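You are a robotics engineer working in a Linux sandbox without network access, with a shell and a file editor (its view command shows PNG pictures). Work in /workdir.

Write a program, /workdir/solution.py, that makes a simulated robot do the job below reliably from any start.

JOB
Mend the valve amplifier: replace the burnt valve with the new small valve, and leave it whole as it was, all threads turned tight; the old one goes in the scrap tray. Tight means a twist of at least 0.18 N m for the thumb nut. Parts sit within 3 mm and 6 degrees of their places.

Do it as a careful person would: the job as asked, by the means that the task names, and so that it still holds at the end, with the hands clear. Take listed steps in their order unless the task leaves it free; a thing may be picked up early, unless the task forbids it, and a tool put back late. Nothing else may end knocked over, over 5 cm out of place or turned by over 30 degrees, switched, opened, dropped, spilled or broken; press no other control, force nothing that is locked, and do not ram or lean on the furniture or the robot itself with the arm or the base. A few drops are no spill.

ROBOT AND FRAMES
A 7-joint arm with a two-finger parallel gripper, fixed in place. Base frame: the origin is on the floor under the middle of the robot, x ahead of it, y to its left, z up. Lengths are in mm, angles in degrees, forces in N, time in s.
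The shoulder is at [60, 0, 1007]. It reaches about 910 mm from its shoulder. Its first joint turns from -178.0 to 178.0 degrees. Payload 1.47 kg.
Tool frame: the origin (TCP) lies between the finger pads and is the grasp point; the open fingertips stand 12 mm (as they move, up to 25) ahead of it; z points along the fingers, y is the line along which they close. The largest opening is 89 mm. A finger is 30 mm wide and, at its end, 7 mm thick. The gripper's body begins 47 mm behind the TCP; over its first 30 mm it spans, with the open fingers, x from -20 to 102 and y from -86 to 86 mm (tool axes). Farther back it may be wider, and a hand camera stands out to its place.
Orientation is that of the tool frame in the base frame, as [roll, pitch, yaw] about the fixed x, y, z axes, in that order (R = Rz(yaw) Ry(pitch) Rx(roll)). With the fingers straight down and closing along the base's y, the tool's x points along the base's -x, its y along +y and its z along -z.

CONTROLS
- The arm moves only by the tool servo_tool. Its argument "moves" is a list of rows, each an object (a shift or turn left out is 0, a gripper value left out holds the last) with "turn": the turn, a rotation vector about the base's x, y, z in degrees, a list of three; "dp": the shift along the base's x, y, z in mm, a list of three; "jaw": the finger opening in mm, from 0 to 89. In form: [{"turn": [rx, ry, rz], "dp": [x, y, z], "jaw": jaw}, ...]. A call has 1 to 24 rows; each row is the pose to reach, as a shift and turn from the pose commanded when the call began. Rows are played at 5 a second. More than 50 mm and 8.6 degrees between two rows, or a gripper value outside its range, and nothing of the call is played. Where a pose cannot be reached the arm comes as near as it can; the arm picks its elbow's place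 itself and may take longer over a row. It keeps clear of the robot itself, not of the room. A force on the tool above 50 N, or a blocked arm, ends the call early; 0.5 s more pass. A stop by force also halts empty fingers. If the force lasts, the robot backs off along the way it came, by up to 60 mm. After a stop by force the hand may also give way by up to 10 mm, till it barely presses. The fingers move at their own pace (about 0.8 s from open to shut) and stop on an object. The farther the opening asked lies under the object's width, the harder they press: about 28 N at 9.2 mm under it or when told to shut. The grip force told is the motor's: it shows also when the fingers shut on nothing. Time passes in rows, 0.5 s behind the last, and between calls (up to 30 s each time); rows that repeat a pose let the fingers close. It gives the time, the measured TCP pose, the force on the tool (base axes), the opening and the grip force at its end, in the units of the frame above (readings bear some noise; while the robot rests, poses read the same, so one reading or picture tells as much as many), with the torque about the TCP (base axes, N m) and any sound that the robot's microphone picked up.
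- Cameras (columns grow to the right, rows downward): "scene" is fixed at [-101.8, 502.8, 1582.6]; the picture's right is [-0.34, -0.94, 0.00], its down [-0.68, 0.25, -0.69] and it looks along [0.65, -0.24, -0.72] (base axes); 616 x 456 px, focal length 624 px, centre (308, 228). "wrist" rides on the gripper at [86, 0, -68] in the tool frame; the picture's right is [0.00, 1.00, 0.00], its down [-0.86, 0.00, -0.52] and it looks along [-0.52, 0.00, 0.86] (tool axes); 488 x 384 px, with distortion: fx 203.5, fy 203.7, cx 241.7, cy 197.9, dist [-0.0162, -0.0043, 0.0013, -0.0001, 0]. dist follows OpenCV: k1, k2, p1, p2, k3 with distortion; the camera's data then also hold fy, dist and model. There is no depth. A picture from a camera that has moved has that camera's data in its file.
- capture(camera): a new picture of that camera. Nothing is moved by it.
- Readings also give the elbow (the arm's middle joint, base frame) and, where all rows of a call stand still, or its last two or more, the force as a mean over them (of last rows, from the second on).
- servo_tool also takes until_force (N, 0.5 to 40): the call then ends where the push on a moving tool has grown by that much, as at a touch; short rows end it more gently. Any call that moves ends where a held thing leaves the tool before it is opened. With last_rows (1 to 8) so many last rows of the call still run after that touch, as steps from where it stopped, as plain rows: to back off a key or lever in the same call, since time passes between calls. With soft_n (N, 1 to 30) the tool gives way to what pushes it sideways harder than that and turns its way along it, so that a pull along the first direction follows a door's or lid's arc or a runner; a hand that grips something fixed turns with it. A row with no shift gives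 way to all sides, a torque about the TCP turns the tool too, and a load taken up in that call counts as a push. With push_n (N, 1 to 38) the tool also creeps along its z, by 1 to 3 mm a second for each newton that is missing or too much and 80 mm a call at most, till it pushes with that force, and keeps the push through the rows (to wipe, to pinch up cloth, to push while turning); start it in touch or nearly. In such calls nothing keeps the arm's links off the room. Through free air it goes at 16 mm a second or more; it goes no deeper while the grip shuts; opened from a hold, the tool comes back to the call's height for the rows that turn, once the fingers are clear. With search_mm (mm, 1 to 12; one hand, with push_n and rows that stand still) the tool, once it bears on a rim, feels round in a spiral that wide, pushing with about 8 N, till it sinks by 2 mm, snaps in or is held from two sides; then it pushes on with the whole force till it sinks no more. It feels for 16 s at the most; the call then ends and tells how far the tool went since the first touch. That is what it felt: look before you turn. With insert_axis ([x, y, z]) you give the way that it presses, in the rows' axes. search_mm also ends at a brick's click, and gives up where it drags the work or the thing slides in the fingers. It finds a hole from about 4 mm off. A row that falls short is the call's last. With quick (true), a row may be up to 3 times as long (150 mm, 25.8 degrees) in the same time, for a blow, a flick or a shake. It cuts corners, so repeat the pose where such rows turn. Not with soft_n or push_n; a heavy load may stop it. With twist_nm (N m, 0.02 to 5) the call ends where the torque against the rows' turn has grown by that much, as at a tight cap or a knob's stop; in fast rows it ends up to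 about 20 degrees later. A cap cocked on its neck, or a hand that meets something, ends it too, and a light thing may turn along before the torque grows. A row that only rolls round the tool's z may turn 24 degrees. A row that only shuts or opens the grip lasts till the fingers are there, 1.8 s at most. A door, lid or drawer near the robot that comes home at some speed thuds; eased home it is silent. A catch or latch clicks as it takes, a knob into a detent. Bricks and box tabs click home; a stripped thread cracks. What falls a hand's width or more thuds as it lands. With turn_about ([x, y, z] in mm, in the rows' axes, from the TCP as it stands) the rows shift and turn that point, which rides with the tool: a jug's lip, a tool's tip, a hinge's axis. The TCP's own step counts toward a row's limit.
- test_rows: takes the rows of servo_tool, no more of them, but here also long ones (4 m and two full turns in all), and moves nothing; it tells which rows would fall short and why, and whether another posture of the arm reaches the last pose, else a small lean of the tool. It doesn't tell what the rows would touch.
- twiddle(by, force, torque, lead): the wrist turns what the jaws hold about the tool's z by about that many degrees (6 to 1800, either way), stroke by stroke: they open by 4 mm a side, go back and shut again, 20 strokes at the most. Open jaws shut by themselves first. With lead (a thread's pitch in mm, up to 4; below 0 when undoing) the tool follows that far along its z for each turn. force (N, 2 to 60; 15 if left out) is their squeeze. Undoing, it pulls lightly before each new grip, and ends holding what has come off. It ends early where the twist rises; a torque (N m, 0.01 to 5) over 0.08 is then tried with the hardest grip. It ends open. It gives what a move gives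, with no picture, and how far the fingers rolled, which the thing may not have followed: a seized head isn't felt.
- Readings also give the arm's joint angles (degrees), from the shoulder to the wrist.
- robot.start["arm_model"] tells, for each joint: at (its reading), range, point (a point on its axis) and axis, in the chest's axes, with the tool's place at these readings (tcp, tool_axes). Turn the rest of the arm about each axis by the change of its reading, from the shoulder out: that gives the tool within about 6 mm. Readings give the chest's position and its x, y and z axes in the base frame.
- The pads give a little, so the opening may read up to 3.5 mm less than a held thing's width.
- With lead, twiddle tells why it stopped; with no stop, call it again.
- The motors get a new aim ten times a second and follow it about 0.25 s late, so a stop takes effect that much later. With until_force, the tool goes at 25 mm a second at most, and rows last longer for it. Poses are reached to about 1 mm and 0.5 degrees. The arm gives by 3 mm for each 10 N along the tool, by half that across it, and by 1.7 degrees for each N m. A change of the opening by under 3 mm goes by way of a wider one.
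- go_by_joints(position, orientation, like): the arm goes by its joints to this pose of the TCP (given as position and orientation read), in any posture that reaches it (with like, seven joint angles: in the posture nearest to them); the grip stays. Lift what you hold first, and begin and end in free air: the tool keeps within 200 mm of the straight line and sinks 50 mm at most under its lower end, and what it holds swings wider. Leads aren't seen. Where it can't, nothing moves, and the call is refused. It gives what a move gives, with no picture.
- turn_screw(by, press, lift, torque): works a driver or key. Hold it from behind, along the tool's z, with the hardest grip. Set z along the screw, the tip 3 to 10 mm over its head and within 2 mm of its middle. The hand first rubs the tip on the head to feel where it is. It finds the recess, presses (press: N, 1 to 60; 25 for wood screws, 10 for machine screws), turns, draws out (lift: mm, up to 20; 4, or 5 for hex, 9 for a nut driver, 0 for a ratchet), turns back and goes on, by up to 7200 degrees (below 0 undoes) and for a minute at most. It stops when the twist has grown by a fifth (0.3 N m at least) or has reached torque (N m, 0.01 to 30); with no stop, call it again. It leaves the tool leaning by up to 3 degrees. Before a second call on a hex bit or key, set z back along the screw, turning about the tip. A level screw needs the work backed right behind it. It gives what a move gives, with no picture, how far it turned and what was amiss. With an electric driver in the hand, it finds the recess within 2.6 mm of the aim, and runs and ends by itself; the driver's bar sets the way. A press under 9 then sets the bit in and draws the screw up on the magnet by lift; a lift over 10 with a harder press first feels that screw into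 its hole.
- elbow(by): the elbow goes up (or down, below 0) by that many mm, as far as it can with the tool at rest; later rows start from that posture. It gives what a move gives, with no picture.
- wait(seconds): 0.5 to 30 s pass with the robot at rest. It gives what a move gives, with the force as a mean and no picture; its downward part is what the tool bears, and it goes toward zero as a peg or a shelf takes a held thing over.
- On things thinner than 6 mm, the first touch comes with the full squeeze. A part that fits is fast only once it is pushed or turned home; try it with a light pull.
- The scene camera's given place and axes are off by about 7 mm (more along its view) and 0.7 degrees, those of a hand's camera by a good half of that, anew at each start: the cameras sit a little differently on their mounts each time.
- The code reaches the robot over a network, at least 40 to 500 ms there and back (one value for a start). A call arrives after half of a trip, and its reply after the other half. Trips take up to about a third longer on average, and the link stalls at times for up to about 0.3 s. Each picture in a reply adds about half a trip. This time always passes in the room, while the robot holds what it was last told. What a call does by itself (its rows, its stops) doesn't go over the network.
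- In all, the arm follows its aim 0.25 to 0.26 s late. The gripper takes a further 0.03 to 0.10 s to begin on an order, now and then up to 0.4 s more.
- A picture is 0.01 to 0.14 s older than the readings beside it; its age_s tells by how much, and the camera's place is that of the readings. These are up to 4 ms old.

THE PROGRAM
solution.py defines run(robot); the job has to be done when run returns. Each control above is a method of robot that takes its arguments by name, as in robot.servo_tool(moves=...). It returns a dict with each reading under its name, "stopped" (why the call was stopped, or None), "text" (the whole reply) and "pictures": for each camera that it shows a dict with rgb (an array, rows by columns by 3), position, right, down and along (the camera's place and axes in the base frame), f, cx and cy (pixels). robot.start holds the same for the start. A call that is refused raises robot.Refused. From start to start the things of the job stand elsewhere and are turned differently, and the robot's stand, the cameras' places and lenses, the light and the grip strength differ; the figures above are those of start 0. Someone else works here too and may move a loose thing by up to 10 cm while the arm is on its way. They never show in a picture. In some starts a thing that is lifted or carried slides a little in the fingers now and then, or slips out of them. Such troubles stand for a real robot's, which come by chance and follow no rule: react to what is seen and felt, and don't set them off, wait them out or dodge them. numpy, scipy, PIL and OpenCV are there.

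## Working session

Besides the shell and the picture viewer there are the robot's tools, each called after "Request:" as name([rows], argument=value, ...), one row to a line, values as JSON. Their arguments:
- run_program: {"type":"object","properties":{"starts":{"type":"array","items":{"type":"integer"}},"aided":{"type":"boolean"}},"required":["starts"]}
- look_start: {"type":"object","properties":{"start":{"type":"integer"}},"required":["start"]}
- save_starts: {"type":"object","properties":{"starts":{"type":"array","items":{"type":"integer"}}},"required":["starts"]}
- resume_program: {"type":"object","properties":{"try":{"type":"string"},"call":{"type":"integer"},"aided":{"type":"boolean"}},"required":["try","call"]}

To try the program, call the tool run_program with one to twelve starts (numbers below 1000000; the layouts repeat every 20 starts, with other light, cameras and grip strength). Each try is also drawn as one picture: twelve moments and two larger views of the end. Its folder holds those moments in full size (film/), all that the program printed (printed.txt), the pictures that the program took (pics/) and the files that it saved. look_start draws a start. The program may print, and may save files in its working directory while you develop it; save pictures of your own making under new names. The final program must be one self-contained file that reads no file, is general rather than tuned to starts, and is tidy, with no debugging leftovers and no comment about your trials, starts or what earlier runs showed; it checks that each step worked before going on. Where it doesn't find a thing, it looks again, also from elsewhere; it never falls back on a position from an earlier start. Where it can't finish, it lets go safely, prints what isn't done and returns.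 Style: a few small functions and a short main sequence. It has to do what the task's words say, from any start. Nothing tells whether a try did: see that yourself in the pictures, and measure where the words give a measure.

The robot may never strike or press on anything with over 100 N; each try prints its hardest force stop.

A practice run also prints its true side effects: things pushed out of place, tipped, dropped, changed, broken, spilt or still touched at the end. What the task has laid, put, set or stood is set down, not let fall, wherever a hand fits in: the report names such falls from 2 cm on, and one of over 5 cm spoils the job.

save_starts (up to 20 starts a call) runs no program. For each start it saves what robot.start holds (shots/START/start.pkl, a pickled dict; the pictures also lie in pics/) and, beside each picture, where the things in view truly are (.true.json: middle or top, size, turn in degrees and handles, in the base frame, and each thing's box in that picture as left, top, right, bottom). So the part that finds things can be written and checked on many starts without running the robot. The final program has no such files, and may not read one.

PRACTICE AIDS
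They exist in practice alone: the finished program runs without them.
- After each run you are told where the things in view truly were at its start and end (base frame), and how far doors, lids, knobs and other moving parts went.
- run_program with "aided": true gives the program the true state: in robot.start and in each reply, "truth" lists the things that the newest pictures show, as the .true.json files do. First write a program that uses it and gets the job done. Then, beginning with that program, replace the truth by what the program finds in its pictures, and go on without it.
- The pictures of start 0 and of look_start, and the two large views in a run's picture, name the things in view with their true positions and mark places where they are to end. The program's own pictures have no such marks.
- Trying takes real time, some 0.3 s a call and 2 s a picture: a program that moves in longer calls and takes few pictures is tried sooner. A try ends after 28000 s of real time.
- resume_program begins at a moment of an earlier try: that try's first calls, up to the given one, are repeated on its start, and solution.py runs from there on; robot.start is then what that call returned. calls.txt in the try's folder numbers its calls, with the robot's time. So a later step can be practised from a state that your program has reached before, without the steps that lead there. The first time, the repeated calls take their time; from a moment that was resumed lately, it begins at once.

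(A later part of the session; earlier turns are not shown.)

```bash
cd /workdir && cat src/e_parts.py src/f_room.py
```

```text
# ---------------------------------------------------------------- finding round parts

class Round:
    """A kind of round part: (height, radius) up its outline, its length, grip height and jaw opening."""

    def __init__(self, profile, length, grip, opening):
        self.profile, self.length, self.grip, self.opening = np.array(profile, float), length, grip, opening
        self.radius = r = self.profile[:, 1].max()
        self.width, self.spine = 2 * r, [0]
        self.hanging = (-r, r, -r, r, grip - length, grip)

    def solid(self, spot):
        x, y, level, heading = spot
        r, half = self.radius, self.length / 2
        if heading is None:
            return (x, y, 0), [(-r, r, -r, r, level, level + self.length)]
        return (x, y, heading), [(-half, half, -r, r, level, level + 2 * r)]

    def axis(self, spot):
        """Middle and foot-to-head direction at a spot: (x, y, level, heading or None if standing)."""
        x, y, level, heading = spot
        if heading is None:
            return np.array([x, y, level + self.length / 2]), np.array([0, 0, 1.0])
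        return np.array([x, y, level + self.radius]), at(unit(heading), 0)

    def outline(self, view, middle, axis, count=40):
        """Pixels along the silhouette, and their outward normals."""
        side = np.cross(axis, [0.6, 0.8, 0] if abs(axis[2]) > 0.7 else [0, 0, 1])
        side /= np.linalg.norm(side)
        angles = np.linspace(0, 2 * math.pi, 32, endpoint=False)[:, None]
        ring = np.cos(angles) * side + np.sin(angles) * np.cross(axis, side)
        points = np.vstack([middle + (h - self.length / 2) * axis + r * ring for h, r in self.profile])
        hull = cv2.convexHull(view.project(points).astype(np.float32))[:, 0].astype(float)
        hull = np.vstack([hull, hull[:1]])
        run = np.concatenate([[0], np.cumsum(np.linalg.norm(np.diff(hull, axis=0), axis=1))])
        steps = np.linspace(0, run[-1], count, endpoint=False)
        pixels = np.stack([np.interp(steps, run, hull[:, k]) for k in (0, 1)], 1)
        normals = (np.roll(pixels, -1, 0) - np.roll(pixels, 1, 0))[:, ::-1] * [1, -1]
        normals /= np.linalg.norm(normals, axis=1, keepdims=True) + 1e-9
        return pixels, normals * np.sign(np.sum(normals * (pixels - pixels.mean(0))))


class Cage:
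    width, radius, length, opening, grip, spine = 50.0, 36.0, 76.0, 68.0, 62.0, [-65, -32, 0, 32, 65]
    hanging = (-90, 90, -25, 25, -15, 62)

    def axis(self, spot):
        return at(spot, spot[2] + self.length / 2), np.array([0, 0, 1.0])

    def solid(self, spot):
        x, y, level, heading = spot
        return (x, y, heading), [(-90, 90, -25, 25, level, level + 76)]


VALVE = Round([(7, 9), (9, 10.5), (43, 10.5), (47, 9), (50, 5.5), (51, 2)], 54, 46, 42)
CAN = Round([(0, 14), (65, 14)], 65, 54, 48)
NUT = Round([(0, 12.7), (16, 12.7)], 16, 27, 42)


def slopes(view):
    """The picture's relative change of brightness to the right and downward."""
    if view.slopes is None:
        level = np.log(cv2.GaussianBlur(view.grey, (0, 0), 0.7) + 10)
        view.slopes = np.stack(np.gradient(level)[::-1], -1)
    return view.slopes


def outline_match(view, kind, spot, shifts):
    """How well the picture shows the part's outline, with calm around it, at each shift of spot."""
    middle, axis = kind.axis(spot)
    pixels, normals = kind.outline(view, middle, axis)
    pixels = pixels + (view.project(middle + shifts) - view.project(middle))[:, None]
    on, out = read_pixels(slopes(view), pixels), read_pixels(slopes(view), pixels + 3 * normals)
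    across, along = np.abs((on * normals).sum(-1)), np.abs((on * normals[:, ::-1] * [1, -1]).sum(-1))
    edge = np.maximum(across - 0.7 * along, 0)
    busy = np.linalg.norm(out, axis=-1)
    return (edge / (edge + 0.04) - 0.6 * busy / (busy + 0.08)).mean(1)


def fit_round(views, kind, near, level, reach, headings):
    """The best spot within reach of near for one of these headings (None: standing), and its match."""
    def best(spots, reach, step):
        shifts = grid(*[np.arange(-reach, reach + step / 2, step)] * 2, 0).reshape(-1, 3)
        found = []
        for spot in spots:
            match = np.mean([outline_match(view, kind, spot, shifts) for view in views], 0)
            found.append((match.max(), (*(spot[:2] + shifts[match.argmax(), :2]), *spot[2:])))
        return max(found, key=lambda item: item[0])

    match, spot = best([(near[0], near[1], level, heading) for heading in headings], reach, 1.5)
    for step in (0.75, 0.25):
        turns = [None] if spot[3] is None else spot[3] + step * np.arange(-12, 13, 4)
        match, spot = best([(*spot[:3], heading) for heading in turns], 4 * step, step)
    return spot, match


def dome_first(views, spot):
    """The spot of a lying valve, headed toward the crosswise rim of its dome, away from its thin pins."""
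    middle, axis = VALVE.axis(spot)
    a, b = np.meshgrid(np.arange(-28, 28.1, 0.5), np.arange(-10, 10.1, 0.5))
    ends, lead = np.sign(a) * (np.abs(a) >= 13), 0.0
    for view in views:
        side = np.cross(view.eye - middle, axis)
        patch = middle + (a[..., None] + 2) * axis + b[..., None] * side / np.linalg.norm(side)
        level = np.log(view.sample(view.grey, patch) + 10)
        rim = np.abs(np.gradient(level, axis=1)) * ends
        pins = np.minimum(ndimage.white_tophat(level, (7, 1)), 0.2) * ends
        lead += (rim[np.abs(b) <= 3].mean() - 2.5 * pins[np.abs(b) <= 7].mean()) / np.sum((view.eye - middle) ** 2)
        note('dome', 80 * (rim[np.abs(b) <= 3].mean() - 2.5 * pins[np.abs(b) <= 7].mean()))
    return spot if lead > 0 else (*(middle + 4 * axis)[:2], spot[2], spot[3] + 180)


def label_sight(view, place, level):
    points, normals = rectangle(*LABEL, level + 77, 2)
    keep = view.shows(placed(place, points), 8)
    return view, points[keep], normals[keep]


def fit_cage(view, near, span):
    """The spot of the cage on the table, found by its label, and the share of the label's edge confirmed."""
    warm = np.log(view.rgb[..., :2].mean(2) + 8)
    guesses = bright_rectangles(view, warm, LABEL, TABLE + 77, near, span, 6)
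    fits = [fit_outline(label_sight(view, place, TABLE), place) for place in guesses]
    place, quality = max(fits, key=lambda fit: fit[1])
    return (place[0], place[1], TABLE, near[3] + wrap(2 * (place[2] - near[3])) / 2), quality


# ---------------------------------------------------------------- room for the hand

def skin(boxes, step=9):
    """Points spread over the faces of boxes."""
    points = []
    for box in boxes:
        lines = [np.linspace(a, b, math.ceil((b - a) / step) + 1) for a, b in zip(box[0::2], box[1::2])]
        block = np.stack(np.meshgrid(*lines), -1).reshape(-1, 3)
        points.append(block[((block == box[0::2]) | (block == box[1::2])).any(1)])
    return np.vstack(points)


BODY = np.vstack([skin(HAND[:1] + FITTINGS), skin(HAND[1:], 18)])


class Room:
    """What the hand has to keep clear of: solids, low clutter on the mat and the leaning leaflet."""

    def __init__(self, mat, clutter, solids, foot):
        self.mat, self.solids, self.foot = mat, solids, foot
        self.spacing = CELL * (ndimage.distance_transform_edt(~clutter) - ndimage.distance_transform_edt(clutter))

    def gap(self, points):
        """Each point's distance from the nearest obstacle."""
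        on_mat = local(self.mat, points)
        height = points[..., 2] - TABLE
        gap = 0.47 * height - 0.88 * (on_mat[..., 1] - self.foot)
        aside = read_pixels(self.spacing, (on_mat[..., :2] - MAT_GRID[0, 0, :2]) / CELL)
        gap = np.minimum(gap, np.where(height > 29, np.hypot(np.maximum(aside, 0), height - 29), aside))
        for place, boxes in self.solids:
            own = local(place, points)
            for box in boxes:
                out = np.maximum(box[0::2] - own, own - box[1::2])
                gap = np.minimum(gap, np.linalg.norm(np.maximum(out, 0), axis=-1) + np.minimum(out.max(-1), 0))
        return gap

    def clearance(self, pose, opening):
        """The open hand's least distance from anything at a pose of (position, heading, lean)."""
        position, axes = pose[0], pointing(*pose[1:])
        if not within_reach(position, axes):
            return -math.inf
        body, fingers = position + BODY @ axes.T, position + skin(finger_boxes(opening)) @ axes.T
        return min(self.gap(body).min(), self.gap(fingers).min(), body[:, 2].min() - TABLE)

    def parking(self, kind, near):
        """Free points of the mat with a heading for the hand, the best first."""
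        points = grid(np.arange(-480, 301, 15), np.arange(-290, -30, 15), TABLE + 10).reshape(-1, 3)
        points = np.array([point for point in placed(self.mat, points) if 350 < radius(point) < 640])
        bearings = np.array([azimuth(point) for point in points])
        options = []
        for roll in range(-120, 121, 15):
            along = np.array([at(unit(bearing + roll), 0) for bearing in bearings])
            spine = points[:, None] + along[:, None] * np.array(kind.spine)[:, None]
            inside = local(self.mat, spine)[..., 1].min(1) + 322 - kind.radius
            score = np.minimum(np.minimum(self.gap(spine).min(1) - kind.radius, 2.5 * inside), 70)
            score -= 0.06 * np.linalg.norm(points[:, :2] - near[:2], axis=1) + 0.03 * abs(roll)
            options += [(s, point[:2], bearing + roll) for s, point, bearing in zip(score, points, bearings)]
        return [option[1:] for option in sorted(options, key=lambda option: -option[0]) if option[0] > -15]


def finger_drop(lean):
    """How far the fingers reach below the TCP."""
    return 25 * math.cos(math.radians(lean)) + 15 * abs(math.sin(math.radians(lean)))


def grasps(kind, spot):
    """Ways to hold a part at a spot: (cost, pose, the lean at which the part would stand)."""
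    x, y, level, heading = spot
    if isinstance(kind, Cage):
        yield from ((0, (at(spot, level + kind.grip), heading + flip, 0), 0) for flip in (0, 180))
    elif heading is None:
        for roll, lean, lift in itertools.product(range(-120, 121, 15), (0, 15, 30, 45), (0, 10)[:1 + (kind is not NUT)]):
            position = at(spot, level + max(kind.grip + lift - lean / 3, finger_drop(lean) + 2))
            yield abs(roll) / 30 + lean + 30 * (lean > 0) + lift, (position, azimuth(spot) + roll, lean), lean
    else:
        middle, axis = kind.axis(spot)
        for sign, lean, along, lift in itertools.product((1, -1), (50, 30, 0, -25), (5, -6), (2, 5)):
            corner = 25 * math.sin(math.radians(lean)) - 15 * np.sign(lean) * math.cos(math.radians(lean))
            position = at(middle + (along + sign * corner) * axis, level + finger_drop(lean) + lift)
            standing = lean - 90 * sign if along > 0 else 90
            cost = abs(lean) / 5 + 60 * (abs(standing) > 50) + 3 * lift - along / 2
            yield cost, (position, heading_of(-sign * axis), lean), standing


def choose_grasp(room, kind, spot):
    """The best way to hold a part: the pose, the opening and the lean at which the part would stand."""
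    best = (-math.inf, None)
    for (cost, pose, standing), opening in itertools.product(grasps(kind, spot), (kind.opening, kind.width + 8)):
        cost += (kind.opening - opening) / 2
        if 20 - cost > best[0] and abs(wrap(pose[1] - azimuth(pose[0]))) <= 130:
            gap = room.clearance(pose, opening)
            score = min(gap, 20) - 15 * max(6 - gap, 0) - cost
            if gap > -6 and score > best[0]:
                best = (score, (pose, opening, standing))
    if best[1] is None:
        raise Trouble('there is no room for the fingers')
    return best[1]
```

```bash
cd /workdir && cat src/g_arm.py src/h_bench.py
```

```text
# ---------------------------------------------------------------- moving the arm

TRAVEL = 975.0
STROKE, PITCH = 238.0, 1.0


class Slipped(Trouble):
    """The part has left the fingers."""


def within_reach(position, axes, spare=6):
    flange = position - 269 * axes[:, 2] - at(SHOULDER, 1007)
    along = flange @ axes[:, 2]
    return math.hypot(along, np.linalg.norm(flange - along * axes[:, 2]) - 76) < 649 - spare


def reaching(position, axes):
    """The pose, tilted outward and then drawn in as far as the arm needs to reach it."""
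    outward = at(unit(azimuth(position)), 0)
    for step in range(400):
        tilt, inward = min(step / 2, 30), max(step - 60, 0) * 2
        pose = position - inward * outward, turn(tilt * np.cross([0, 0, -1], outward)) @ axes
        if within_reach(*pose):
            break
    return pose


def stretch(start, end, step, axes=None):
    """Rows from one pose (position, heading, lean) to another, eased at both ends; axes are the hand's now."""
    rolls = [wrap(heading - azimuth(position)) for position, heading, _ in (start, end)]
    poses = []
    for s in np.linspace(0, 1, 121):
        position = start[0] + s * (end[0] - start[0])
        nearest = min(340, radius(start[0]), radius(end[0]))
        position[:2] = polar(azimuth(position), max(radius(position), nearest))
        heading = azimuth(position) + rolls[0] + s * (rolls[1] - rolls[0])
        poses.append(reaching(position, pointing(heading, start[2] + s * (end[2] - start[2]))))
    if axes is not None:
        askew = turn_between(poses[0][1], axes)
        poses = [(p, turn(askew * share) @ a) for (p, a), share in zip(poses, np.linspace(1, 0, len(poses)))]
    costs = [max(np.linalg.norm(b[0] - a[0]) / step, np.linalg.norm(turn_between(a[1], b[1])) / 6.5)
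             for a, b in zip(poses, poses[1:])]
    run = np.concatenate([[0], np.cumsum(costs)])
    speeds = [0.5] + [1] * max(math.ceil(run[-1] - 1), 0) + [0.5]
    marks = run[-1] * np.cumsum(speeds) / sum(speeds)
    return [poses[k] for k in np.abs(run - marks[:-1, None]).argmin(1)] + poses[-1:]


class Arm:
    """The arm, its gripper and its camera."""

    def __init__(self, robot):
        self.robot, self.reply = robot, robot.start
        self.jaw, self.mount, self.load = 89.0, np.zeros(6), None

    @property
    def position(self):
        return np.array(self.reply['position'], float)

    @property
    def axes(self):
        return Rotation.from_euler('xyz', self.reply['orientation'], degrees=True).as_matrix()

    @property
    def heading(self):
        return heading_of(self.axes[:, 1]) + 90

    @property
    def lean(self):
        return math.degrees(math.asin(self.axes[:2, 2] @ unit(self.heading)))

    @property
    def force(self):
        return np.array(self.reply.get('mean force', self.reply['wrist_force']), float)

    @property
    def width(self):
        return self.reply['gripper_width']

    def play(self, rows, **guard):
        """Run rows of (shift, turn, opening); tell whether the guard ended them."""
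        moves = [{'dp': [float(x) for x in shift], 'turn': [float(x) for x in roll], 'jaw': float(jaw)}
                 for shift, roll, jaw in rows]
        self.reply, self.jaw = self.robot.servo_tool(moves=moves, **guard), rows[-1][2]
        if self.load is not None and self.width < self.load.kind.width - 6:
            part, self.load = self.load, None
            raise Slipped(f'the {part.name} slipped out of the fingers')
        if 'out of reach' in self.reply['text'] or (self.reply['stopped'] and not guard):
            raise Trouble(f'the arm fell short: {self.reply["stopped"] or "out of reach"}')
        return bool(self.reply['stopped'])

    def follow(self, poses, **guard):
        for first in range(0, len(poses), 24):
            position, axes = self.position, self.axes
            if self.play([(p - position, turn_between(axes, a), self.jaw) for p, a in poses[first:first + 24]], **guard):
                return True
        return False

    def glide(self, *stations, step=35, **guard):
        """Move through stations of (position, heading, lean); tell whether the guard ended it."""
        poses = stretch((self.position, self.heading, self.lean), stations[0], step, self.axes)
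        for start, end in zip(stations, stations[1:]):
            poses += stretch(start, end, step)
        return self.follow(poses, **guard)

    def travel(self, position, heading, lean=0.0):
        """Go up, across and down."""
        here = self.position
        stations = [(at(here, TRAVEL), self.heading, self.lean)] * int(here[2] < TRAVEL - 5)
        stations += [(at(position, TRAVEL), heading, lean)] * int(position[2] < TRAVEL - 5)
        self.glide(*stations, (position, heading, lean))

    def swing(self, position, heading, lean):
        """Go to a pose by the joints, with the elbow up."""
        bearing = azimuth(position)
        angles = Rotation.from_matrix(pointing(heading, lean)).as_euler('xyz', degrees=True)
        self.reply = self.robot.go_by_joints(position=position.tolist(), orientation=angles.tolist(),
                                             like=[bearing, 10, 0, 80, 0, 80, wrap(bearing - heading)])

    def settle(self, position, heading, lean):
        """In free air, correct the pose until it reads as it should."""
        position, axes = reaching(position, pointing(heading, lean))
        for _ in range(2):
            miss, twist = position - self.position, turn_between(self.axes, axes)
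            if np.linalg.norm(miss[:2]) < 0.7 and abs(miss[2]) < 1.2 and np.linalg.norm(twist) < 0.6:
                break
            self.play([(miss * (1 - 0.4 / max(np.linalg.norm(miss), 0.4)), twist, self.jaw)])

    def shift(self, shift, step, rest=0, **guard):
        """Move on from the last aim in steps, then rest for some rows."""
        count = max(math.ceil(np.linalg.norm(shift) / step), 1)
        shares = [k / count for k in range(1, count + 1)] + [1] * rest
        return self.play([(share * np.array(shift, float), (0, 0, 0), self.jaw) for share in shares], **guard)

    def feel(self):
        """The mean force on the resting tool."""
        self.shift((0, 0, 0), 1, rest=2)
        return self.force

    def set_jaw(self, opening):
        self.play([((0, 0, 0), (0, 0, 0), opening)] * 2)

    def grip(self, part):
        self.set_jaw(max(part.kind.width - 11, 0))
        if not -4.5 < self.width - part.kind.width < 2.5:
            self.set_jaw(part.kind.opening)
            raise Trouble(f'the {part.name} is not between the fingers')
        self.load = part

    def release(self):
        part, self.load = self.load, None
        self.set_jaw(part.kind.opening)

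    def roll(self, angle, lead=0.0, **guard):
        """Turn about the vertical, rising by lead for each turn; tell whether the guard ended it."""
        count, before = math.ceil(abs(angle) / 23.9), self.heading
        angles = angle * np.arange(1, count + 1) / count
        stopped = self.play([((0, 0, lead * a / 360), (0, 0, a), self.jaw) for a in angles], **guard)
        return stopped, angle / 2 + wrap(self.heading - before - angle / 2)

    def look(self):
        blind = finger_boxes(self.width) + HAND[:1] + ([] if self.load is None else [self.load.kind.hanging])
        return View(self.robot.capture(camera='wrist')['pictures']['wrist'], (self.position, self.axes), blind, self.mount)


# ---------------------------------------------------------------- looking over the bench

class Part:
    """A part, with its home on the amplifier (x, y, level) and what is known of where it is."""

    def __init__(self, name, kind, home, fitted=True):
        self.name, self.kind, self.home, self.fitted = name, kind, home, fitted
        self.spot = self.left_at = None
        self.held_upright()

    def held_upright(self):
        self.middle = np.array([0, 0, self.kind.grip - self.kind.length / 2])
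        self.axis, self.standing, self.taken = np.array([0, 0, -1.0]), 0, 0


class Bench:
    """The arm, and what it has seen of the amplifier, the tray, the mat and the loose parts."""

    def __init__(self, robot):
        self.arm = Arm(robot)
        self.amp = self.mat = self.clutter = self.tray = None
        self.nuts = [Part('thumb nut', NUT, (*stud, CAGE_TOP)) for stud in STUDS]
        self.cage = Part('cage', Cage(), (*CAGE_MIDDLE, DECK))
        self.can = Part('shield can', CAN, (*SOCKET, DECK))
        self.old = Part('burnt valve', VALVE, (*SOCKET, DECK + 5))
        self.new = Part('new valve', VALVE, (*SOCKET, DECK + 5), fitted=False)

    def solids(self, but=None):
        parts = [*self.nuts, self.cage, self.can, self.old, self.new]
        loose = [part.kind.solid(part.spot) for part in parts if part.spot is not None and part is not but]
        return [(self.amp, [CHASSIS] + amp_boxes(self.cage.fitted))] + loose

    def room(self, but=None):
        """The obstacles but for one part; the leaflet's foot can only lie behind that part."""
        behind = -8 if but is None or but.spot is None else local(self.mat, but.spot[:2])[1] + 25
        return Room(self.mat, self.clutter, self.solids(but), max(behind, -8))


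def overview(bench, bearing):
    """A picture of the whole bench from high up."""
    (bench.arm.swing if bench.amp is None else bench.arm.travel)(at(polar(bearing, 480), 1140), bearing, 20)
    return bench.arm.look()


def find_amp(bench, bearing):
    """Scan round from a bearing until the amplifier is seen straight ahead; give that picture."""
    caged = bench.cage.fitted
    for aim in bearing + np.array([0, 30, -30, 60, -60, 100, -100, 140, -140]):
        for _ in range(3 * (abs(aim) < 170)):
            view = overview(bench, aim)
            place, score = search_amp(view, polar(aim, 520), 300, caged, None if caged else bench.amp[2])
            if score < 0.3:
                break
            if score > 0.55 and abs(azimuth(place) - aim) < 10:
                bench.amp = place
                return view
            aim = azimuth(place)
    raise Trouble('the amplifier is not to be seen')


def survey(bench):
    """Find the amplifier, calibrate the hand's camera on it and map the mat."""
    arm, scene = bench.arm, bench.arm.robot.start['pictures']['scene']
    eye, along = np.array(scene['position']), np.array(scene['along'])
    views = [find_amp(bench, azimuth(eye + along * (DECK - eye[2]) / along[2]))]
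    for height, roll in ((1060, 0), (TRAVEL, -80), (TRAVEL, 0), (TRAVEL, 80)):
        arm.travel(at(placed(bench.amp, CAGE_MIDDLE), height), azimuth(bench.amp) + roll)
        views.append(arm.look())
    bench.amp, arm.mount = calibrate(views, bench.amp)
    bench.mat = find_mat(views, bench.amp)
    return views[0]


def sweep(bench, but=None):
    """Pictures all along the mat; they renew the map of its clutter."""
    views = []
    for x in (200, 20, -160, -340):
        point = placed(bench.mat, (x, -90))
        bench.arm.travel(at(point, 1000), azimuth(point), 12)
        views.append(bench.arm.look())
    bench.clutter = find_clutter(views, bench.mat, bench.solids(but))
    return views


def check_amp(bench):
    """Measure the amplifier's place anew, with the camera over its front edge."""
    for _ in range(3):
        heading = bench.amp[2] + 90
        bench.arm.travel(at(placed(bench.amp, (0, -118)), TRAVEL), heading, 20)
        place, quality = fit_amp(bench.arm.look(), bench.amp, bench.cage.fitted)
        note('amp', place - bench.amp, quality)
        if quality > 0.75:
            bench.amp = place
            return
        find_amp(bench, azimuth(bench.amp))
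    raise Trouble('the amplifier is not seen well enough')


def close_views(bench, part, near):
    """Pictures of a point of the mat from close above, from two sides."""
    room, bearing = bench.room(part), azimuth(near)
    position = at(near, 925)
    for rolls in ((0, -70), (0, 70), (50, 110), (-50, -110), (-100, 100)):
        poses = [reaching(position, pointing(bearing + roll)) for roll in rolls]
        if all(room.gap(p + BODY @ axes.T).min() > 15 for p, axes in poses):
            break
    views = []
    for roll in rolls:
        (bench.arm.glide if views else lambda pose: bench.arm.travel(*pose))((position, bearing + roll, 0))
        views.append(bench.arm.look())
    return views


def side_view(bench, part, spot):
    """A picture across a lying part, from as close as there is room."""
    room = bench.room(part)
    for height, side in itertools.product((850, 875, 900), (90, -90)):
        pose = at(spot, height), spot[3] + side, 0
        if abs(wrap(pose[1] - azimuth(spot))) < 130 and room.clearance(pose, bench.arm.jaw) > 12:
            bench.arm.glide((at(spot, 925), *pose[1:]), pose)
            view = bench.arm.look()
            bench.arm.glide((at(spot, 925), *pose[1:]))
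            return [view]
    return []


def inspect(bench, part, near):
    """Look closely for a round part near a point; tell whether it is there."""
    for _ in range(2):
        views = close_views(bench, part, near)
        spot, match = fit_round(views, part.kind, near, TABLE, 24, [None, *range(0, 360, 15)])
        note('inspect', part.name, near, spot, match)
        if match < 0.4:
            return False
        moved, near = np.linalg.norm(spot[:2] - np.asarray(near[:2])), spot
        if moved < 15:
            break
    if part.kind is VALVE and spot[3] is not None:
        views += side_view(bench, part, spot)
        spot = dome_first(views, fit_round(views, VALVE, spot, TABLE, 3, [spot[3], spot[3] + 180])[0])
    part.spot = spot
    return True


def still_there(bench, part):
    """Whether a part stands where the hand left it."""
    position, heading, _ = part.left_at
    bench.arm.travel(at(position, 945 if part is bench.cage else 925), heading)
    view = bench.arm.look()
    if part is bench.cage:
        spot, match = fit_cage(view, part.spot, 12)
    else:
        spot, match = fit_round([view], part.kind, part.spot, TABLE, 6, [None])
    note('still', part.name, part.spot, spot, match)
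    return match > 0.35 and np.linalg.norm(np.subtract(spot[:2], part.spot[:2])) < 3


def search(bench, part):
    """Find a part that is not where it was last seen."""
    last, part.spot = part.spot, None
    for _ in range(2):
        if part is bench.cage:
            spot, quality = fit_cage(overview(bench, azimuth(last)), last, 150)
            bench.arm.travel(at(spot, TRAVEL), min(spot[3], spot[3] + 180, key=lambda h: abs(wrap(h - azimuth(spot)))))
            spot, quality = fit_cage(bench.arm.look(), spot, 30)
            if quality > 0.7:
                part.spot = spot
                return
        elif any(inspect(bench, part, near) for near in likely_spots(sweep(bench), bench.mat, bench.solids(), 5)):
            return
    raise Trouble(f'the {part.name} is not to be found')


def locate(bench, part):
    """Make sure of where a loose part is."""
    if part.left_at is not None and still_there(bench, part):
        return
    part.left_at = None
    if part is bench.cage or part.spot is None or not inspect(bench, part, part.spot):
        search(bench, part)
```

```bash
cd /workdir && cat src/i_hands.py src/z_dev.py; cat mk.sh dev.py ev.py lg.sh ed.py
```

```text
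# ---------------------------------------------------------------- taking and setting down

def reach_down(arm, pose, opening):
    """Bring the open fingers down round a part."""
    arm.jaw = opening
    position, heading, lean = pose
    arm.glide((at(position, arm.position[2]), heading, lean))
    if arm.glide(pose, step=10, until_force=6):
        if arm.position[2] < position[2] + 4:
            return
        raise Trouble('the fingers met something on the way down')
    arm.settle(*pose)


def sag(arm):
    arm.look()
    return 0


def touch_down(arm, pose, force):
    """Lower what is held toward a pose until it bears; tell how far above the pose it came to rest."""
    position, above = pose[0], (pose[0] + (0, 0, 24), *pose[1:])
    if not arm.glide(above, step=10, until_force=4):
        arm.settle(*above)
        if not arm.shift((0, 0, -35), 1.5, until_force=force):
            raise Trouble('nothing took the weight')
    high = arm.position[2] - position[2] - sag(arm)
    note('down', arm.load.name, high)
    return high


def press_home(arm, seat, force):
    high = touch_down(arm, seat, force)
    if high > 2.5 and arm.load.name != 'cage':
        arm.play([((0, 0, 0), (0, 0, 0), arm.jaw)] * 3, push_n=force, search_mm=4)
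        high = arm.position[2] - seat[0][2] - sag(arm)
        note('searched', high, arm.position - seat[0])
    return 0


def let_go(arm):
    """Ease off the push, open the fingers and rise clear."""
    arm.shift((0, 0, np.clip(0.4 * (arm.feel()[2] - 1), 0, 8)), 4)
    arm.release()
    arm.shift((0, 0, 36), 12)


def pick(bench, part):
    """Take a loose part off the table."""
    arm = bench.arm
    locate(bench, part)
    if part.left_at:
        pose, opening, standing = part.left_at, part.kind.opening, 0
    else:
        pose, opening, standing = choose_grasp(bench.room(part), part.kind, part.spot)
    note('grasp', part.name, part.spot, pose, opening, standing)
    if pose[2]:
        arm.glide((at(pose[0], 940), *pose[1:]))
    reach_down(arm, pose, opening)
    middle, axis = part.kind.axis(part.spot)
    part.middle, part.axis = (middle - pose[0]) @ pointing(*pose[1:]), axis @ pointing(*pose[1:])
    part.standing, part.taken = standing, pose[2]
    arm.grip(part)
    sag(arm)
    part.spot = part.left_at = None
    arm.shift((0, 0, 20), 7)


def choose_parking(bench, part):
    """A free spot for the held part, standing if this hold allows, and the hand's pose for it."""
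    room, kind, stands = bench.room(), part.kind, abs(part.standing) <= 50
    lean = part.standing if stands else part.taken
    for point, heading in room.parking(kind, bench.amp):
        axes = pointing(heading, lean)
        spot = (*point, TABLE, heading if part is bench.cage else None if stands else heading_of(axes @ part.axis))
        pose = kind.axis(spot)[0] - axes @ part.middle, heading, lean
        handy = stands or abs(wrap(spot[3] + 180 - azimuth(spot))) < 70
        if handy and within_reach(pose[0], axes, 25) and room.clearance(pose, kind.opening) > 10:
            if stands or abs(choose_grasp(room, kind, spot)[2]) <= 50:
                return spot, pose
    raise Trouble(f'there is no room for the {part.name}')


def park(bench, part):
    """Set the held part down on the mat."""
    arm = bench.arm
    spot, (position, heading, lean) = choose_parking(bench, part)
    note('park', part.name, spot, position, heading, lean)
    arm.travel(position + (0, 0, 85), heading, lean)
    if touch_down(arm, (position, heading, lean), 2.5) > 25:
        raise Trouble('something is in the way on the mat')
    part.spot, part.left_at = spot, (position, heading, 0) if lean == 0 == part.standing else None
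    let_go(arm)


def stand_ready(bench, part):
    """Bring a loose part to where the upright hand can take it standing."""
    for _ in range(4):
        if bench.arm.load is None:
            pick(bench, part)
        if part.standing == 0:
            return
        park(bench, part)
    raise Trouble(f'the {part.name} does not stay upright')


# ---------------------------------------------------------------- the steps of the job

def go_over(bench, part, height, roll=None):
    """Hover over a part's home, with the fingers across the amplifier or at a roll from the bearing."""
    def pose():
        point = placed(bench.amp, part.home[:2])
        along = min(bench.amp[2], bench.amp[2] + 180, key=lambda h: abs(wrap(h - azimuth(bench.amp))))
        return at(point, height), along if roll is None else azimuth(point) + roll, 0

    if bench.arm.load is not bench.cage:
        check_amp(bench)
    bench.arm.travel(*pose())
    return at(pose()[0], part.home[2] + part.kind.length / 2 + part.middle[2]), *pose()[1:]


def holds_fast(arm, free):
    """Whether a light pull meets resistance."""
    before = arm.position[2]
    arm.shift((0, 0, 4), 4, rest=2)
    note('pull', arm.force - free, arm.position[2] - before)
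    return arm.force[2] - free[2] < -3 or arm.position[2] - before < 1.5


def unscrew(bench, nut):
    arm = bench.arm
    seat = go_over(bench, nut, 935, -STROKE / 2)
    free = arm.feel()
    reach_down(arm, seat, NUT.opening)
    for _ in range(14):
        arm.grip(nut)
        arm.roll(STROKE, PITCH)
        if not holds_fast(arm, free):
            nut.fitted = False
            nut.held_upright()
            sag(arm)
            arm.shift((0, 0, 20), 5)
            return
        arm.shift((0, 0, -4), 4)
        arm.release()
        arm.roll(-STROKE)
    raise Trouble('the thumb nut does not come off')


def lift_off(bench, part):
    arm = bench.arm
    seat = go_over(bench, part, 935)
    reach_down(arm, seat, part.kind.opening)
    arm.grip(part)
    sag(arm)
    if arm.shift((0, 0, 18), 2, until_force=22) or arm.shift((0, 0, 70), 10, until_force=10):
        raise Trouble(f'the {part.name} does not come off')
    part.fitted = False
    part.held_upright()


def remove(bench, part):
    """Take a part off the amplifier and set it on the mat."""
    if part.fitted:
        (unscrew if part.kind is NUT else lift_off)(bench, part)
    if bench.arm.load is part:
        park(bench, part)


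def look_for_tray(bench):
    for bearing in (azimuth(bench.amp) - 25, azimuth(bench.amp), azimuth(bench.amp) + 25):
        bench.tray = find_tray(overview(bench, bearing), bench.mat)
        if bench.tray is not None:
            return
    raise Trouble('the scrap tray is not to be seen')


def scrap(bench, part):
    """Pull the burnt valve and set it in the tray."""
    arm = bench.arm
    if part.fitted:
        lift_off(bench, part)
    elif arm.load is None:
        pick(bench, part)
    for _ in range(3):
        if bench.tray is None:
            look_for_tray(bench)
        arm.travel(at(bench.tray, TRAVEL), azimuth(bench.tray))
        bench.tray = find_tray(arm.look(), bench.mat)
        if bench.tray is not None:
            break
    else:
        raise Trouble('the scrap tray is not seen well enough')
    position = at(bench.tray, TABLE + 4 + VALVE.grip)
    arm.travel(position + (0, 0, 50), azimuth(position))
    if touch_down(arm, (position, azimuth(position), 0), 2.5) > 25:
        raise Trouble('the burnt valve does not reach the floor of the tray')
    let_go(arm)


def fit(bench, part, force):
    """Put a part in its place and press it home."""
    arm = bench.arm
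    stand_ready(bench, part)
    seat = go_over(bench, part, TRAVEL if part is bench.cage else 950)
    high = press_home(arm, seat, force)
    if high > 2.5:
        raise Trouble(f'the {part.name} does not go home')
    part.fitted = True
    let_go(arm)


def twist(arm):
    """The twist that the hand bears about the vertical, as a mean of several readings."""
    readings = []
    for _ in range(4):
        arm.shift((0, 0, 0), 1)
        readings.append(arm.reply['ft_torque'][2])
    return float(np.mean(readings))


def tighten(arm, nut):
    arm.release()
    arm.roll(wrap(azimuth(arm.position) + 60 - arm.heading))
    idle = twist(arm)
    arm.grip(nut)
    arm.set_jaw(0)
    for _ in range(14):
        arm.roll(-7)
        reached = twist(arm) - idle
        note('twist', reached)
        if reached > 0.23:
            return
    if reached < 0.19:
        raise Trouble('the thumb nut does not get tight')


def screw_on(bench, nut):
    arm = bench.arm
    stand_ready(bench, nut)
    seat = go_over(bench, nut, 935, STROKE / 2)
    free = arm.feel()
    high = press_home(arm, (seat[0] + (0, 0, 6), *seat[1:]), 6)
    if high > 2.5:
        raise Trouble('the thumb nut does not go on its stud')
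    turned = 0
    for stroke in range(14):
        stopped, angle = arm.roll(-STROKE, PITCH, twist_nm=0.12)
        turned -= angle
        note('stroke', stopped, turned, arm.position)
        if stroke == 0:
            if not holds_fast(arm, free):
                raise Trouble('the thumb nut has not taken the thread')
            arm.shift((0, 0, -4), 4)
            nut.fitted = True
        if stopped and turned > 1700:
            break
        arm.release()
        arm.roll(-angle)
        arm.grip(nut)
    else:
        raise Trouble('the thumb nut does not run down')
    tighten(arm, nut)
    arm.release()
    arm.shift((0, 0, 36), 12)


def prepare(bench):
    """Look over the bench and have the new valve standing within reach."""
    bench.tray = find_tray(survey(bench), bench.mat) 
    search(bench, bench.new)
    for _ in range(3):
        if choose_grasp(bench.room(bench.new), VALVE, bench.new.spot)[2] == 0:
            return
        pick(bench, bench.new)
        park(bench, bench.new)


def attempt(bench, step, *arguments):
    """Do a step; after trouble, back off and try it again."""
    arm = bench.arm
    for tries_left in (2, 1, 0):
        try:
            return step(bench, *arguments)
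        except Trouble as trouble:
            note('TROUBLE', trouble)
            print(f'Trouble: {trouble}.')
            if arm.load is not None and arm.load.fitted:
                arm.release()
            arm.glide((at(arm.position, TRAVEL), arm.heading, arm.lean), step=20)
            if not tries_left:
                raise


def run(robot):
    bench = Bench(robot)
    try:
        attempt(bench, prepare)
        for part in (*bench.nuts, bench.cage, bench.can):
            attempt(bench, remove, part)
        attempt(bench, scrap, bench.old)
        attempt(bench, fit, bench.new, 13)
        attempt(bench, fit, bench.can, 9)
        attempt(bench, check_amp)
        attempt(bench, fit, bench.cage, 7)
        for nut in bench.nuts:
            attempt(bench, screw_on, nut)
        check_amp(bench)
        print('Done.')
    except Trouble as trouble:
        print(f'Not done: {trouble}.')


# ---- development only
import pickle, traceback, time
LOG, PICS = [], []
def fmt(x):
    if isinstance(x, (tuple, list, np.ndarray)): return '[' + ' '.join(fmt(y) for y in x) + ']'
    if isinstance(x, (float, np.floating)): return ('%.2f' % x) if abs(x) < 10 else ('%.1f' % x)
    return str(x)
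def note(*a): LOG.append('  # ' + ' '.join(fmt(x) for x in a))
class Proxy:
    def __init__(s, robot): s.r, s.start, s.Refused, s.n, s.last = robot, robot.start, robot.Refused, 0, robot.start
    def __getattr__(s, name):
        def call(**kw):
            r = getattr(s.r, name)(**kw); s.n += 1
            where = '>'.join(f.name for f in traceback.extract_stack()[:-1] if f.name not in ('run', '_run', 'attempt', 'play', 'follow', '<module>', '<genexpr>', '<lambda>') and 'solution' in f.filename)
            if name == 'capture':
                p = dict(r['pictures'][kw['camera']]); p['rgb'] = cv2.imencode('.png', np.asarray(p['rgb'], np.uint8))[1]
                PICS.append(dict(n=s.n, where=where, pic=p, truth=r.get('truth'), position=s.last['position'], orientation=s.last['orientation'], width=s.last['gripper_width'], mount=BENCH[0].arm.mount, amp=BENCH[0].amp, mat=BENCH[0].mat, load=BENCH[0].arm.load and BENCH[0].arm.load.name, caged=BENCH[0].cage.fitted))
                LOG.append(f'{s.n} {where} PIC {len(PICS) - 1} ' + ' '.join('%s%s' % (t['name'].split()[-1], fmt([int(v) for v in t.get('centre', t.get('top'))] + [int(t.get('yaw', 0)), t.get('tilt', 0)])) for t in r.get('truth') or []))
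            elif 'position' in r:
                s.last = r
                extra = [l for l in r['text'].split('\n') if not l.startswith(('t:', 'position', 'orientation', 'wrist_force', 'mean force', 'ft_torque', 'gripper_width', 'finger_force', 'joint angles', 'chest', 'elbow', 'joints allow', 'stops so far', 'truth'))]
                LOG.append(f"{s.n} {where} t{r['t']:.0f} {fmt(r['position'])} F{fmt(r.get('mean force', r['wrist_force']))} T{r['ft_torque'][2]} w{r['gripper_width']} J{fmt([int(j) for j in r['joint angles']])} " + ' | '.join(extra)[:260])
            return r
        return call
BENCH = []
_Bench = Bench
def Bench(robot):
    BENCH.append(_Bench(robot)); return BENCH[0]
_run = run
def run(robot):
    try:
        _run(Proxy(robot))
    except Exception:
        LOG.append(traceback.format_exc()); print(traceback.format_exc()[-400:])
    open('log.txt', 'w').write('\n'.join(LOG) + '\n'); pickle.dump(PICS, open('pics.pkl', 'wb'))
cd /workdir; cat src/[a-y]_*.py $1 src/z_dev.py > solution.py; python3 -m pyflakes solution.py 2>/dev/null | head; python3 -c "import solution"; wc -l solution.py
import glob,pickle,time
for f in sorted(glob.glob('/workdir/src/[a-y]_*.py')): exec(compile(open(f).read(),f,'exec'))
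from sv import sheet
def mk(l,opening=89):
    R=Rotation.from_euler('xyz',l[4],degrees=True).as_matrix()
    return View(l[1],(np.array(l[3]),R),finger_boxes(opening)+HAND[:1])
def surveys():
    for d in sorted(glob.glob('runs/01[78]*'),key=lambda d:int(d.split('start')[1])):
        L=pickle.load(open(d+'/log.pkl','rb')); T={}
        for l in L:
            for t in l[2]:
                T[t['name']]=t
                if t['name']=='thumb nut': T.setdefault('nuts',set()).add(tuple(t['centre'][:2]))
        yield int(d.split('start')[1]),{l[0]:mk(l) for l in L},T
def calibrated():
    import os
    cal=pickle.load(open('cal.pkl','rb')) if os.path.exists('cal.pkl') else {}
    for s,V,T in surveys():
        A=T['valve amplifier']; tp=np.array([*A['centre'][:2],A['yaw']])
        vs=[V[k] for k in ('over','high','hover-80','hover0','hover80')]
        p1,q=fit_amp(vs[0],tp,True,True)
        if s not in cal: cal[s]=calibrate(vs,p1); pickle.dump(cal,open('cal.pkl','wb'))
        p2,m=cal[s]
        for v in V.values(): v.correct(m)
        yield s,V,T,p2
def crop(v,P,half=32,scale=4,gain=1.0):
    uv=v.project(np.array(P,float)); c=cv2.getRectSubPix(v.rgb,(2*half,2*half),tuple(map(float,uv.round())))
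    return cv2.resize(np.clip(255*(c*gain/255)**0.7,0,255).astype(np.uint8),None,fx=scale,fy=scale,interpolation=cv2.INTER_CUBIC)
def note(*a): pass
KINDS={'thumb nut':NUT,'cage':Cage(),'shield can':CAN,'burnt valve':VALVE,'new valve':VALVE}
def pics(run): return pickle.load(open(f'runs/{run}/pics.pkl','rb'))
def view_of(e,mount=None):
    p=dict(e['pic']); p['rgb']=cv2.imdecode(p['rgb'],1)
    R=Rotation.from_euler('xyz',e['orientation'],degrees=True).as_matrix()
    return View(p,(np.array(e['position']),R),finger_boxes(e['width'])+HAND[:1]+([KINDS[e['load']].hanging] if e['load'] else []),e['mount'] if mount is None else mount)
def gam(im): return np.clip(255*(np.asarray(im)/255)**0.7,0,255).astype(np.uint8).copy()
def dots(im,px,c=(0,255,0)):
    for q in px: cv2.circle(im,tuple(map(int,np.round(q))),1,c,-1)
import sys,glob,re
for d in sorted(glob.glob(f'runs/{sys.argv[1]}*'),key=lambda d:int(d.split('start')[1])):
    out=[]; n=0
    for l in open(d+'/log.txt'):
        m=re.match(r'(\d+) (\S*) ',l)
        if m: n=m.group(1); where=m.group(2)
        if 'left the tool' in l: out.append(f'<{n} LEFT {where} z{l.split("]")[0].split()[-1]}>')
        if l.startswith('  #'):
            w=l.split()[1:]
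            if w[0] in sys.argv[2:]:
                t=' '.join(w).replace('thumb ','').replace('shield ','').replace(' valve','')
                if w[0]=='still': t=' '.join(t.split()[:2]+t.split()[-1:])
                if w[0]=='twist': t=w[1]
                if w[0]=='TROUBLE': t=f'<{n} {t[8:48]}>'
                out.append(t.replace('down ',''))
    print(d[5:],'; '.join(out))
# lg.sh run from to : compact log
sed -n "${2:-1},${3:-9999}p" runs/$1/log.txt | sed 's/ J\[[^]]*\]//; s/the force on the tool changed by as much as was asked.*/UF/; s/prepare>//' | cut -c1-${4:-170}
def sub(f,*pairs):
    f='/workdir/src/'+f; s=open(f).read()
    for a,b in zip(pairs[::2],pairs[1::2]):
        assert s.count(a)==1,(f,a,s.count(a))
        s=s.replace(a,b)
    open(f,'w').write(s)
def between(f,a,b,new):
    f='/workdir/src/'+f; s=open(f).read(); i=s.index(a); j=s.index(b,i) if b else len(s)
    open(f,'w').write(s[:i]+new+s[j:])
```

View /workdir/start0/pics/000_scene.png

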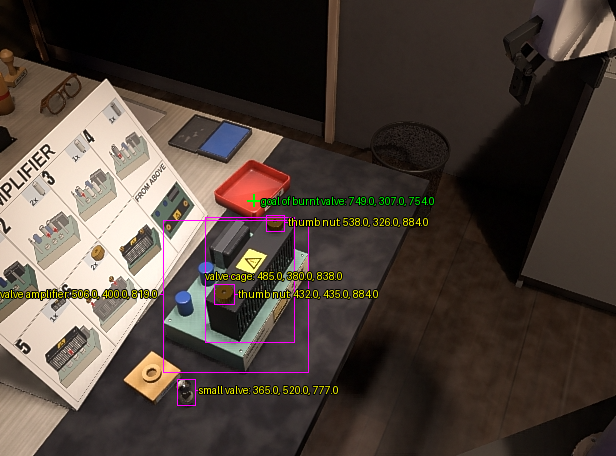

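```bash
cd /workdir && ls runs | tr '\n' ' ' | cut -c1-3000; echo; cat t16.py; cat x1.py; cat sv.py; ls runs/028_start5 runs/028_start5/* | head -40; nproc
```

```text
002_start1 003_start0 004_start8 005_start0 006_start0 007_start0 008_start0 009_start0 010_start0 011_start0 012_start0 013_start0 014_start0 015_start0 017_start0 017_start1 017_start10 017_start11 017_start2 017_start3 017_start4 017_start5 017_start6 017_start7 017_start8 017_start9 018_start12 018_start13 018_start14 018_start15 018_start16 018_start17 018_start18 018_start19 018_start24 018_start26 019_start0 020_start0 021_start0 021_start12 021_start9 022_start1004 022_start1006 022_start1009 022_start1024 022_start1029 022_start24 022_start26 022_start29 022_start4 022_start6 023_start0 023_start1 023_start10 023_start12 023_start13 023_start2 023_start3 023_start4 023_start5 023_start7 023_start8 023_start9 024_start14 024_start8 024_start9 025_start14 026_start9 027_start9 028_start0 028_start1 028_start10 028_start12 028_start13 028_start15 028_start16 028_start3 028_start4 028_start5 028_start7 028_start8 029_start12 030_start1 030_start12 

from dev import *
NAME={'thumb nut':'thumb nut','cage':'valve cage','shield can':'shield can','burnt valve':'burnt valve','new valve':'small valve'}
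def inhand(run):
    for e in pics(run):
        if not e['where'].endswith('sag>look') or not e['load']: continue
        v=view_of(e); c=[t for t in e['truth'] if t['name']==NAME[e['load']] or (e['load']=='burnt valve' and t['name']=='small valve')]
        if not c: yield e,v,None,None; continue
        t=min(c,key=lambda t:np.linalg.norm(np.array(t['centre'])-e['position']))
        yield e,v,(np.array(t['centre'])-v.tool[0])@v.tool[1],t
if __name__=='__main__':
  for d in sorted(glob.glob('runs/028*'),key=lambda d:int(d.split('start')[1])):
    print(d[5:],' '.join(('|' if 'down' not in e['where'] and 'press' not in e['where'] else '')+e['load'].split()[-1 if 'valve' not in e['load'] else 0][:3]+('?' if o is None else '%.0f,%.0f%s'%(o[0],o[2]-KINDS[e['load']].grip+KINDS[e['load']].length/2,'t%d'%t['tilt'] if t['tilt']>2 else '')) for e,v,o,t in inhand(d[5:])).replace('-0','0'))

def run(robot):
    bench = Bench(robot); arm = bench.arm; nut = bench.nuts[0]
    survey(bench)
    seat = go_over(bench, nut, 935, 0); reach_down(arm, seat, 42)
    def yaw():
        r = robot.capture(camera='wrist')
        n = min((t for t in r['truth'] if t['name'] == 'thumb nut'), key=lambda t: np.hypot(*(t['centre'][:2] - seat[0][:2])))
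        return int(wrap(n['yaw'] - bench.amp[2]))
    def tq(n=6):
        v = []
        for _ in range(n):
            arm.shift((0, 0, 0), 1); v.append(arm.reply['ft_torque'][2])
        return np.mean(v), np.std(v)
    def undo():
        arm.set_jaw(0); out = []
        for k in range(8):
            arm.roll(5); out.append(arm.reply['ft_torque'][2])
        note('undo', out); arm.roll(20); arm.set_jaw(42); note('yaw', yaw()); arm.roll(wrap(seat[1] - arm.heading))
    note('yaw', yaw()); undo()
    arm.roll(60); arm.set_jaw(0); note('guard', arm.roll(-120, twist_nm=0.12), yaw(), arm.reply['ft_torque'][2])
    for k in range(8):
        arm.roll(-5); note('A', arm.reply['ft_torque'][2], yaw(), tq(), arm.width, arm.reply['finger_force'])
    arm.set_jaw(42); note('yaw', yaw()); arm.roll(wrap(seat[1] - arm.heading)); undo()
    for torque in (0.22, 0.35):
        arm.reply = robot.twiddle(by=150, lead=1.0, torque=torque, force=30); note('twiddle', torque, yaw(), arm.heading - seat[1], arm.reply['text'].split('\n')[-3:])
        arm.jaw = 42; arm.glide(seat); undo()
    arm.roll(60); arm.set_jaw(0); note('guard', arm.roll(-140, twist_nm=0.3), yaw(), arm.reply['ft_torque'][2])
    arm.set_jaw(42); note('yaw', yaw()); arm.roll(wrap(seat[1] - arm.heading)); undo()
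import pickle,sys,numpy as np,glob
from PIL import Image, ImageDraw
def load(run): return pickle.load(open(glob.glob(f'runs/{run}/log.pkl')[0],'rb'))
def sheet(ims,out,cols,scale=1,labels=None):
    ims=[Image.fromarray(np.ascontiguousarray(i)) for i in ims]
    ims=[i.resize((int(i.width*scale),int(i.height*scale)),Image.LANCZOS) for i in ims]
    w=max(i.width for i in ims);h=max(i.height for i in ims)
    M=Image.new('RGB',(w*cols,h*((len(ims)+cols-1)//cols)))
    for k,i in enumerate(ims):
        if labels: ImageDraw.Draw(i).text((2,2),str(labels[k]),fill=(0,255,0))
        M.paste(i,((k%cols)*w,(k//cols)*h))
    M.save(out)
runs/028_start5/calls.txt
runs/028_start5/film.png
runs/028_start5/log.txt
runs/028_start5/pics.pkl
runs/028_start5/printed.txt
runs/028_start5/solution.py

runs/028_start5:
calls.txt
film
film.png
log.txt
pics
pics.pkl
printed.txt
solution.py

runs/028_start5/film:
00_0s.png
01_41s.png
02_82s.png
03_108s.png
04_150s.png
05_190s.png
06_268s.png
07_335s.png
08_466s.png
09_583s.png
10_763s.png
11_837s.png

runs/028_start5/pics:
000_scene.json
000_scene.png
000_wrist.json
000_wrist.png
002_wrist.json
002_wrist.png
005_wrist.json
005_wrist.png
2
```

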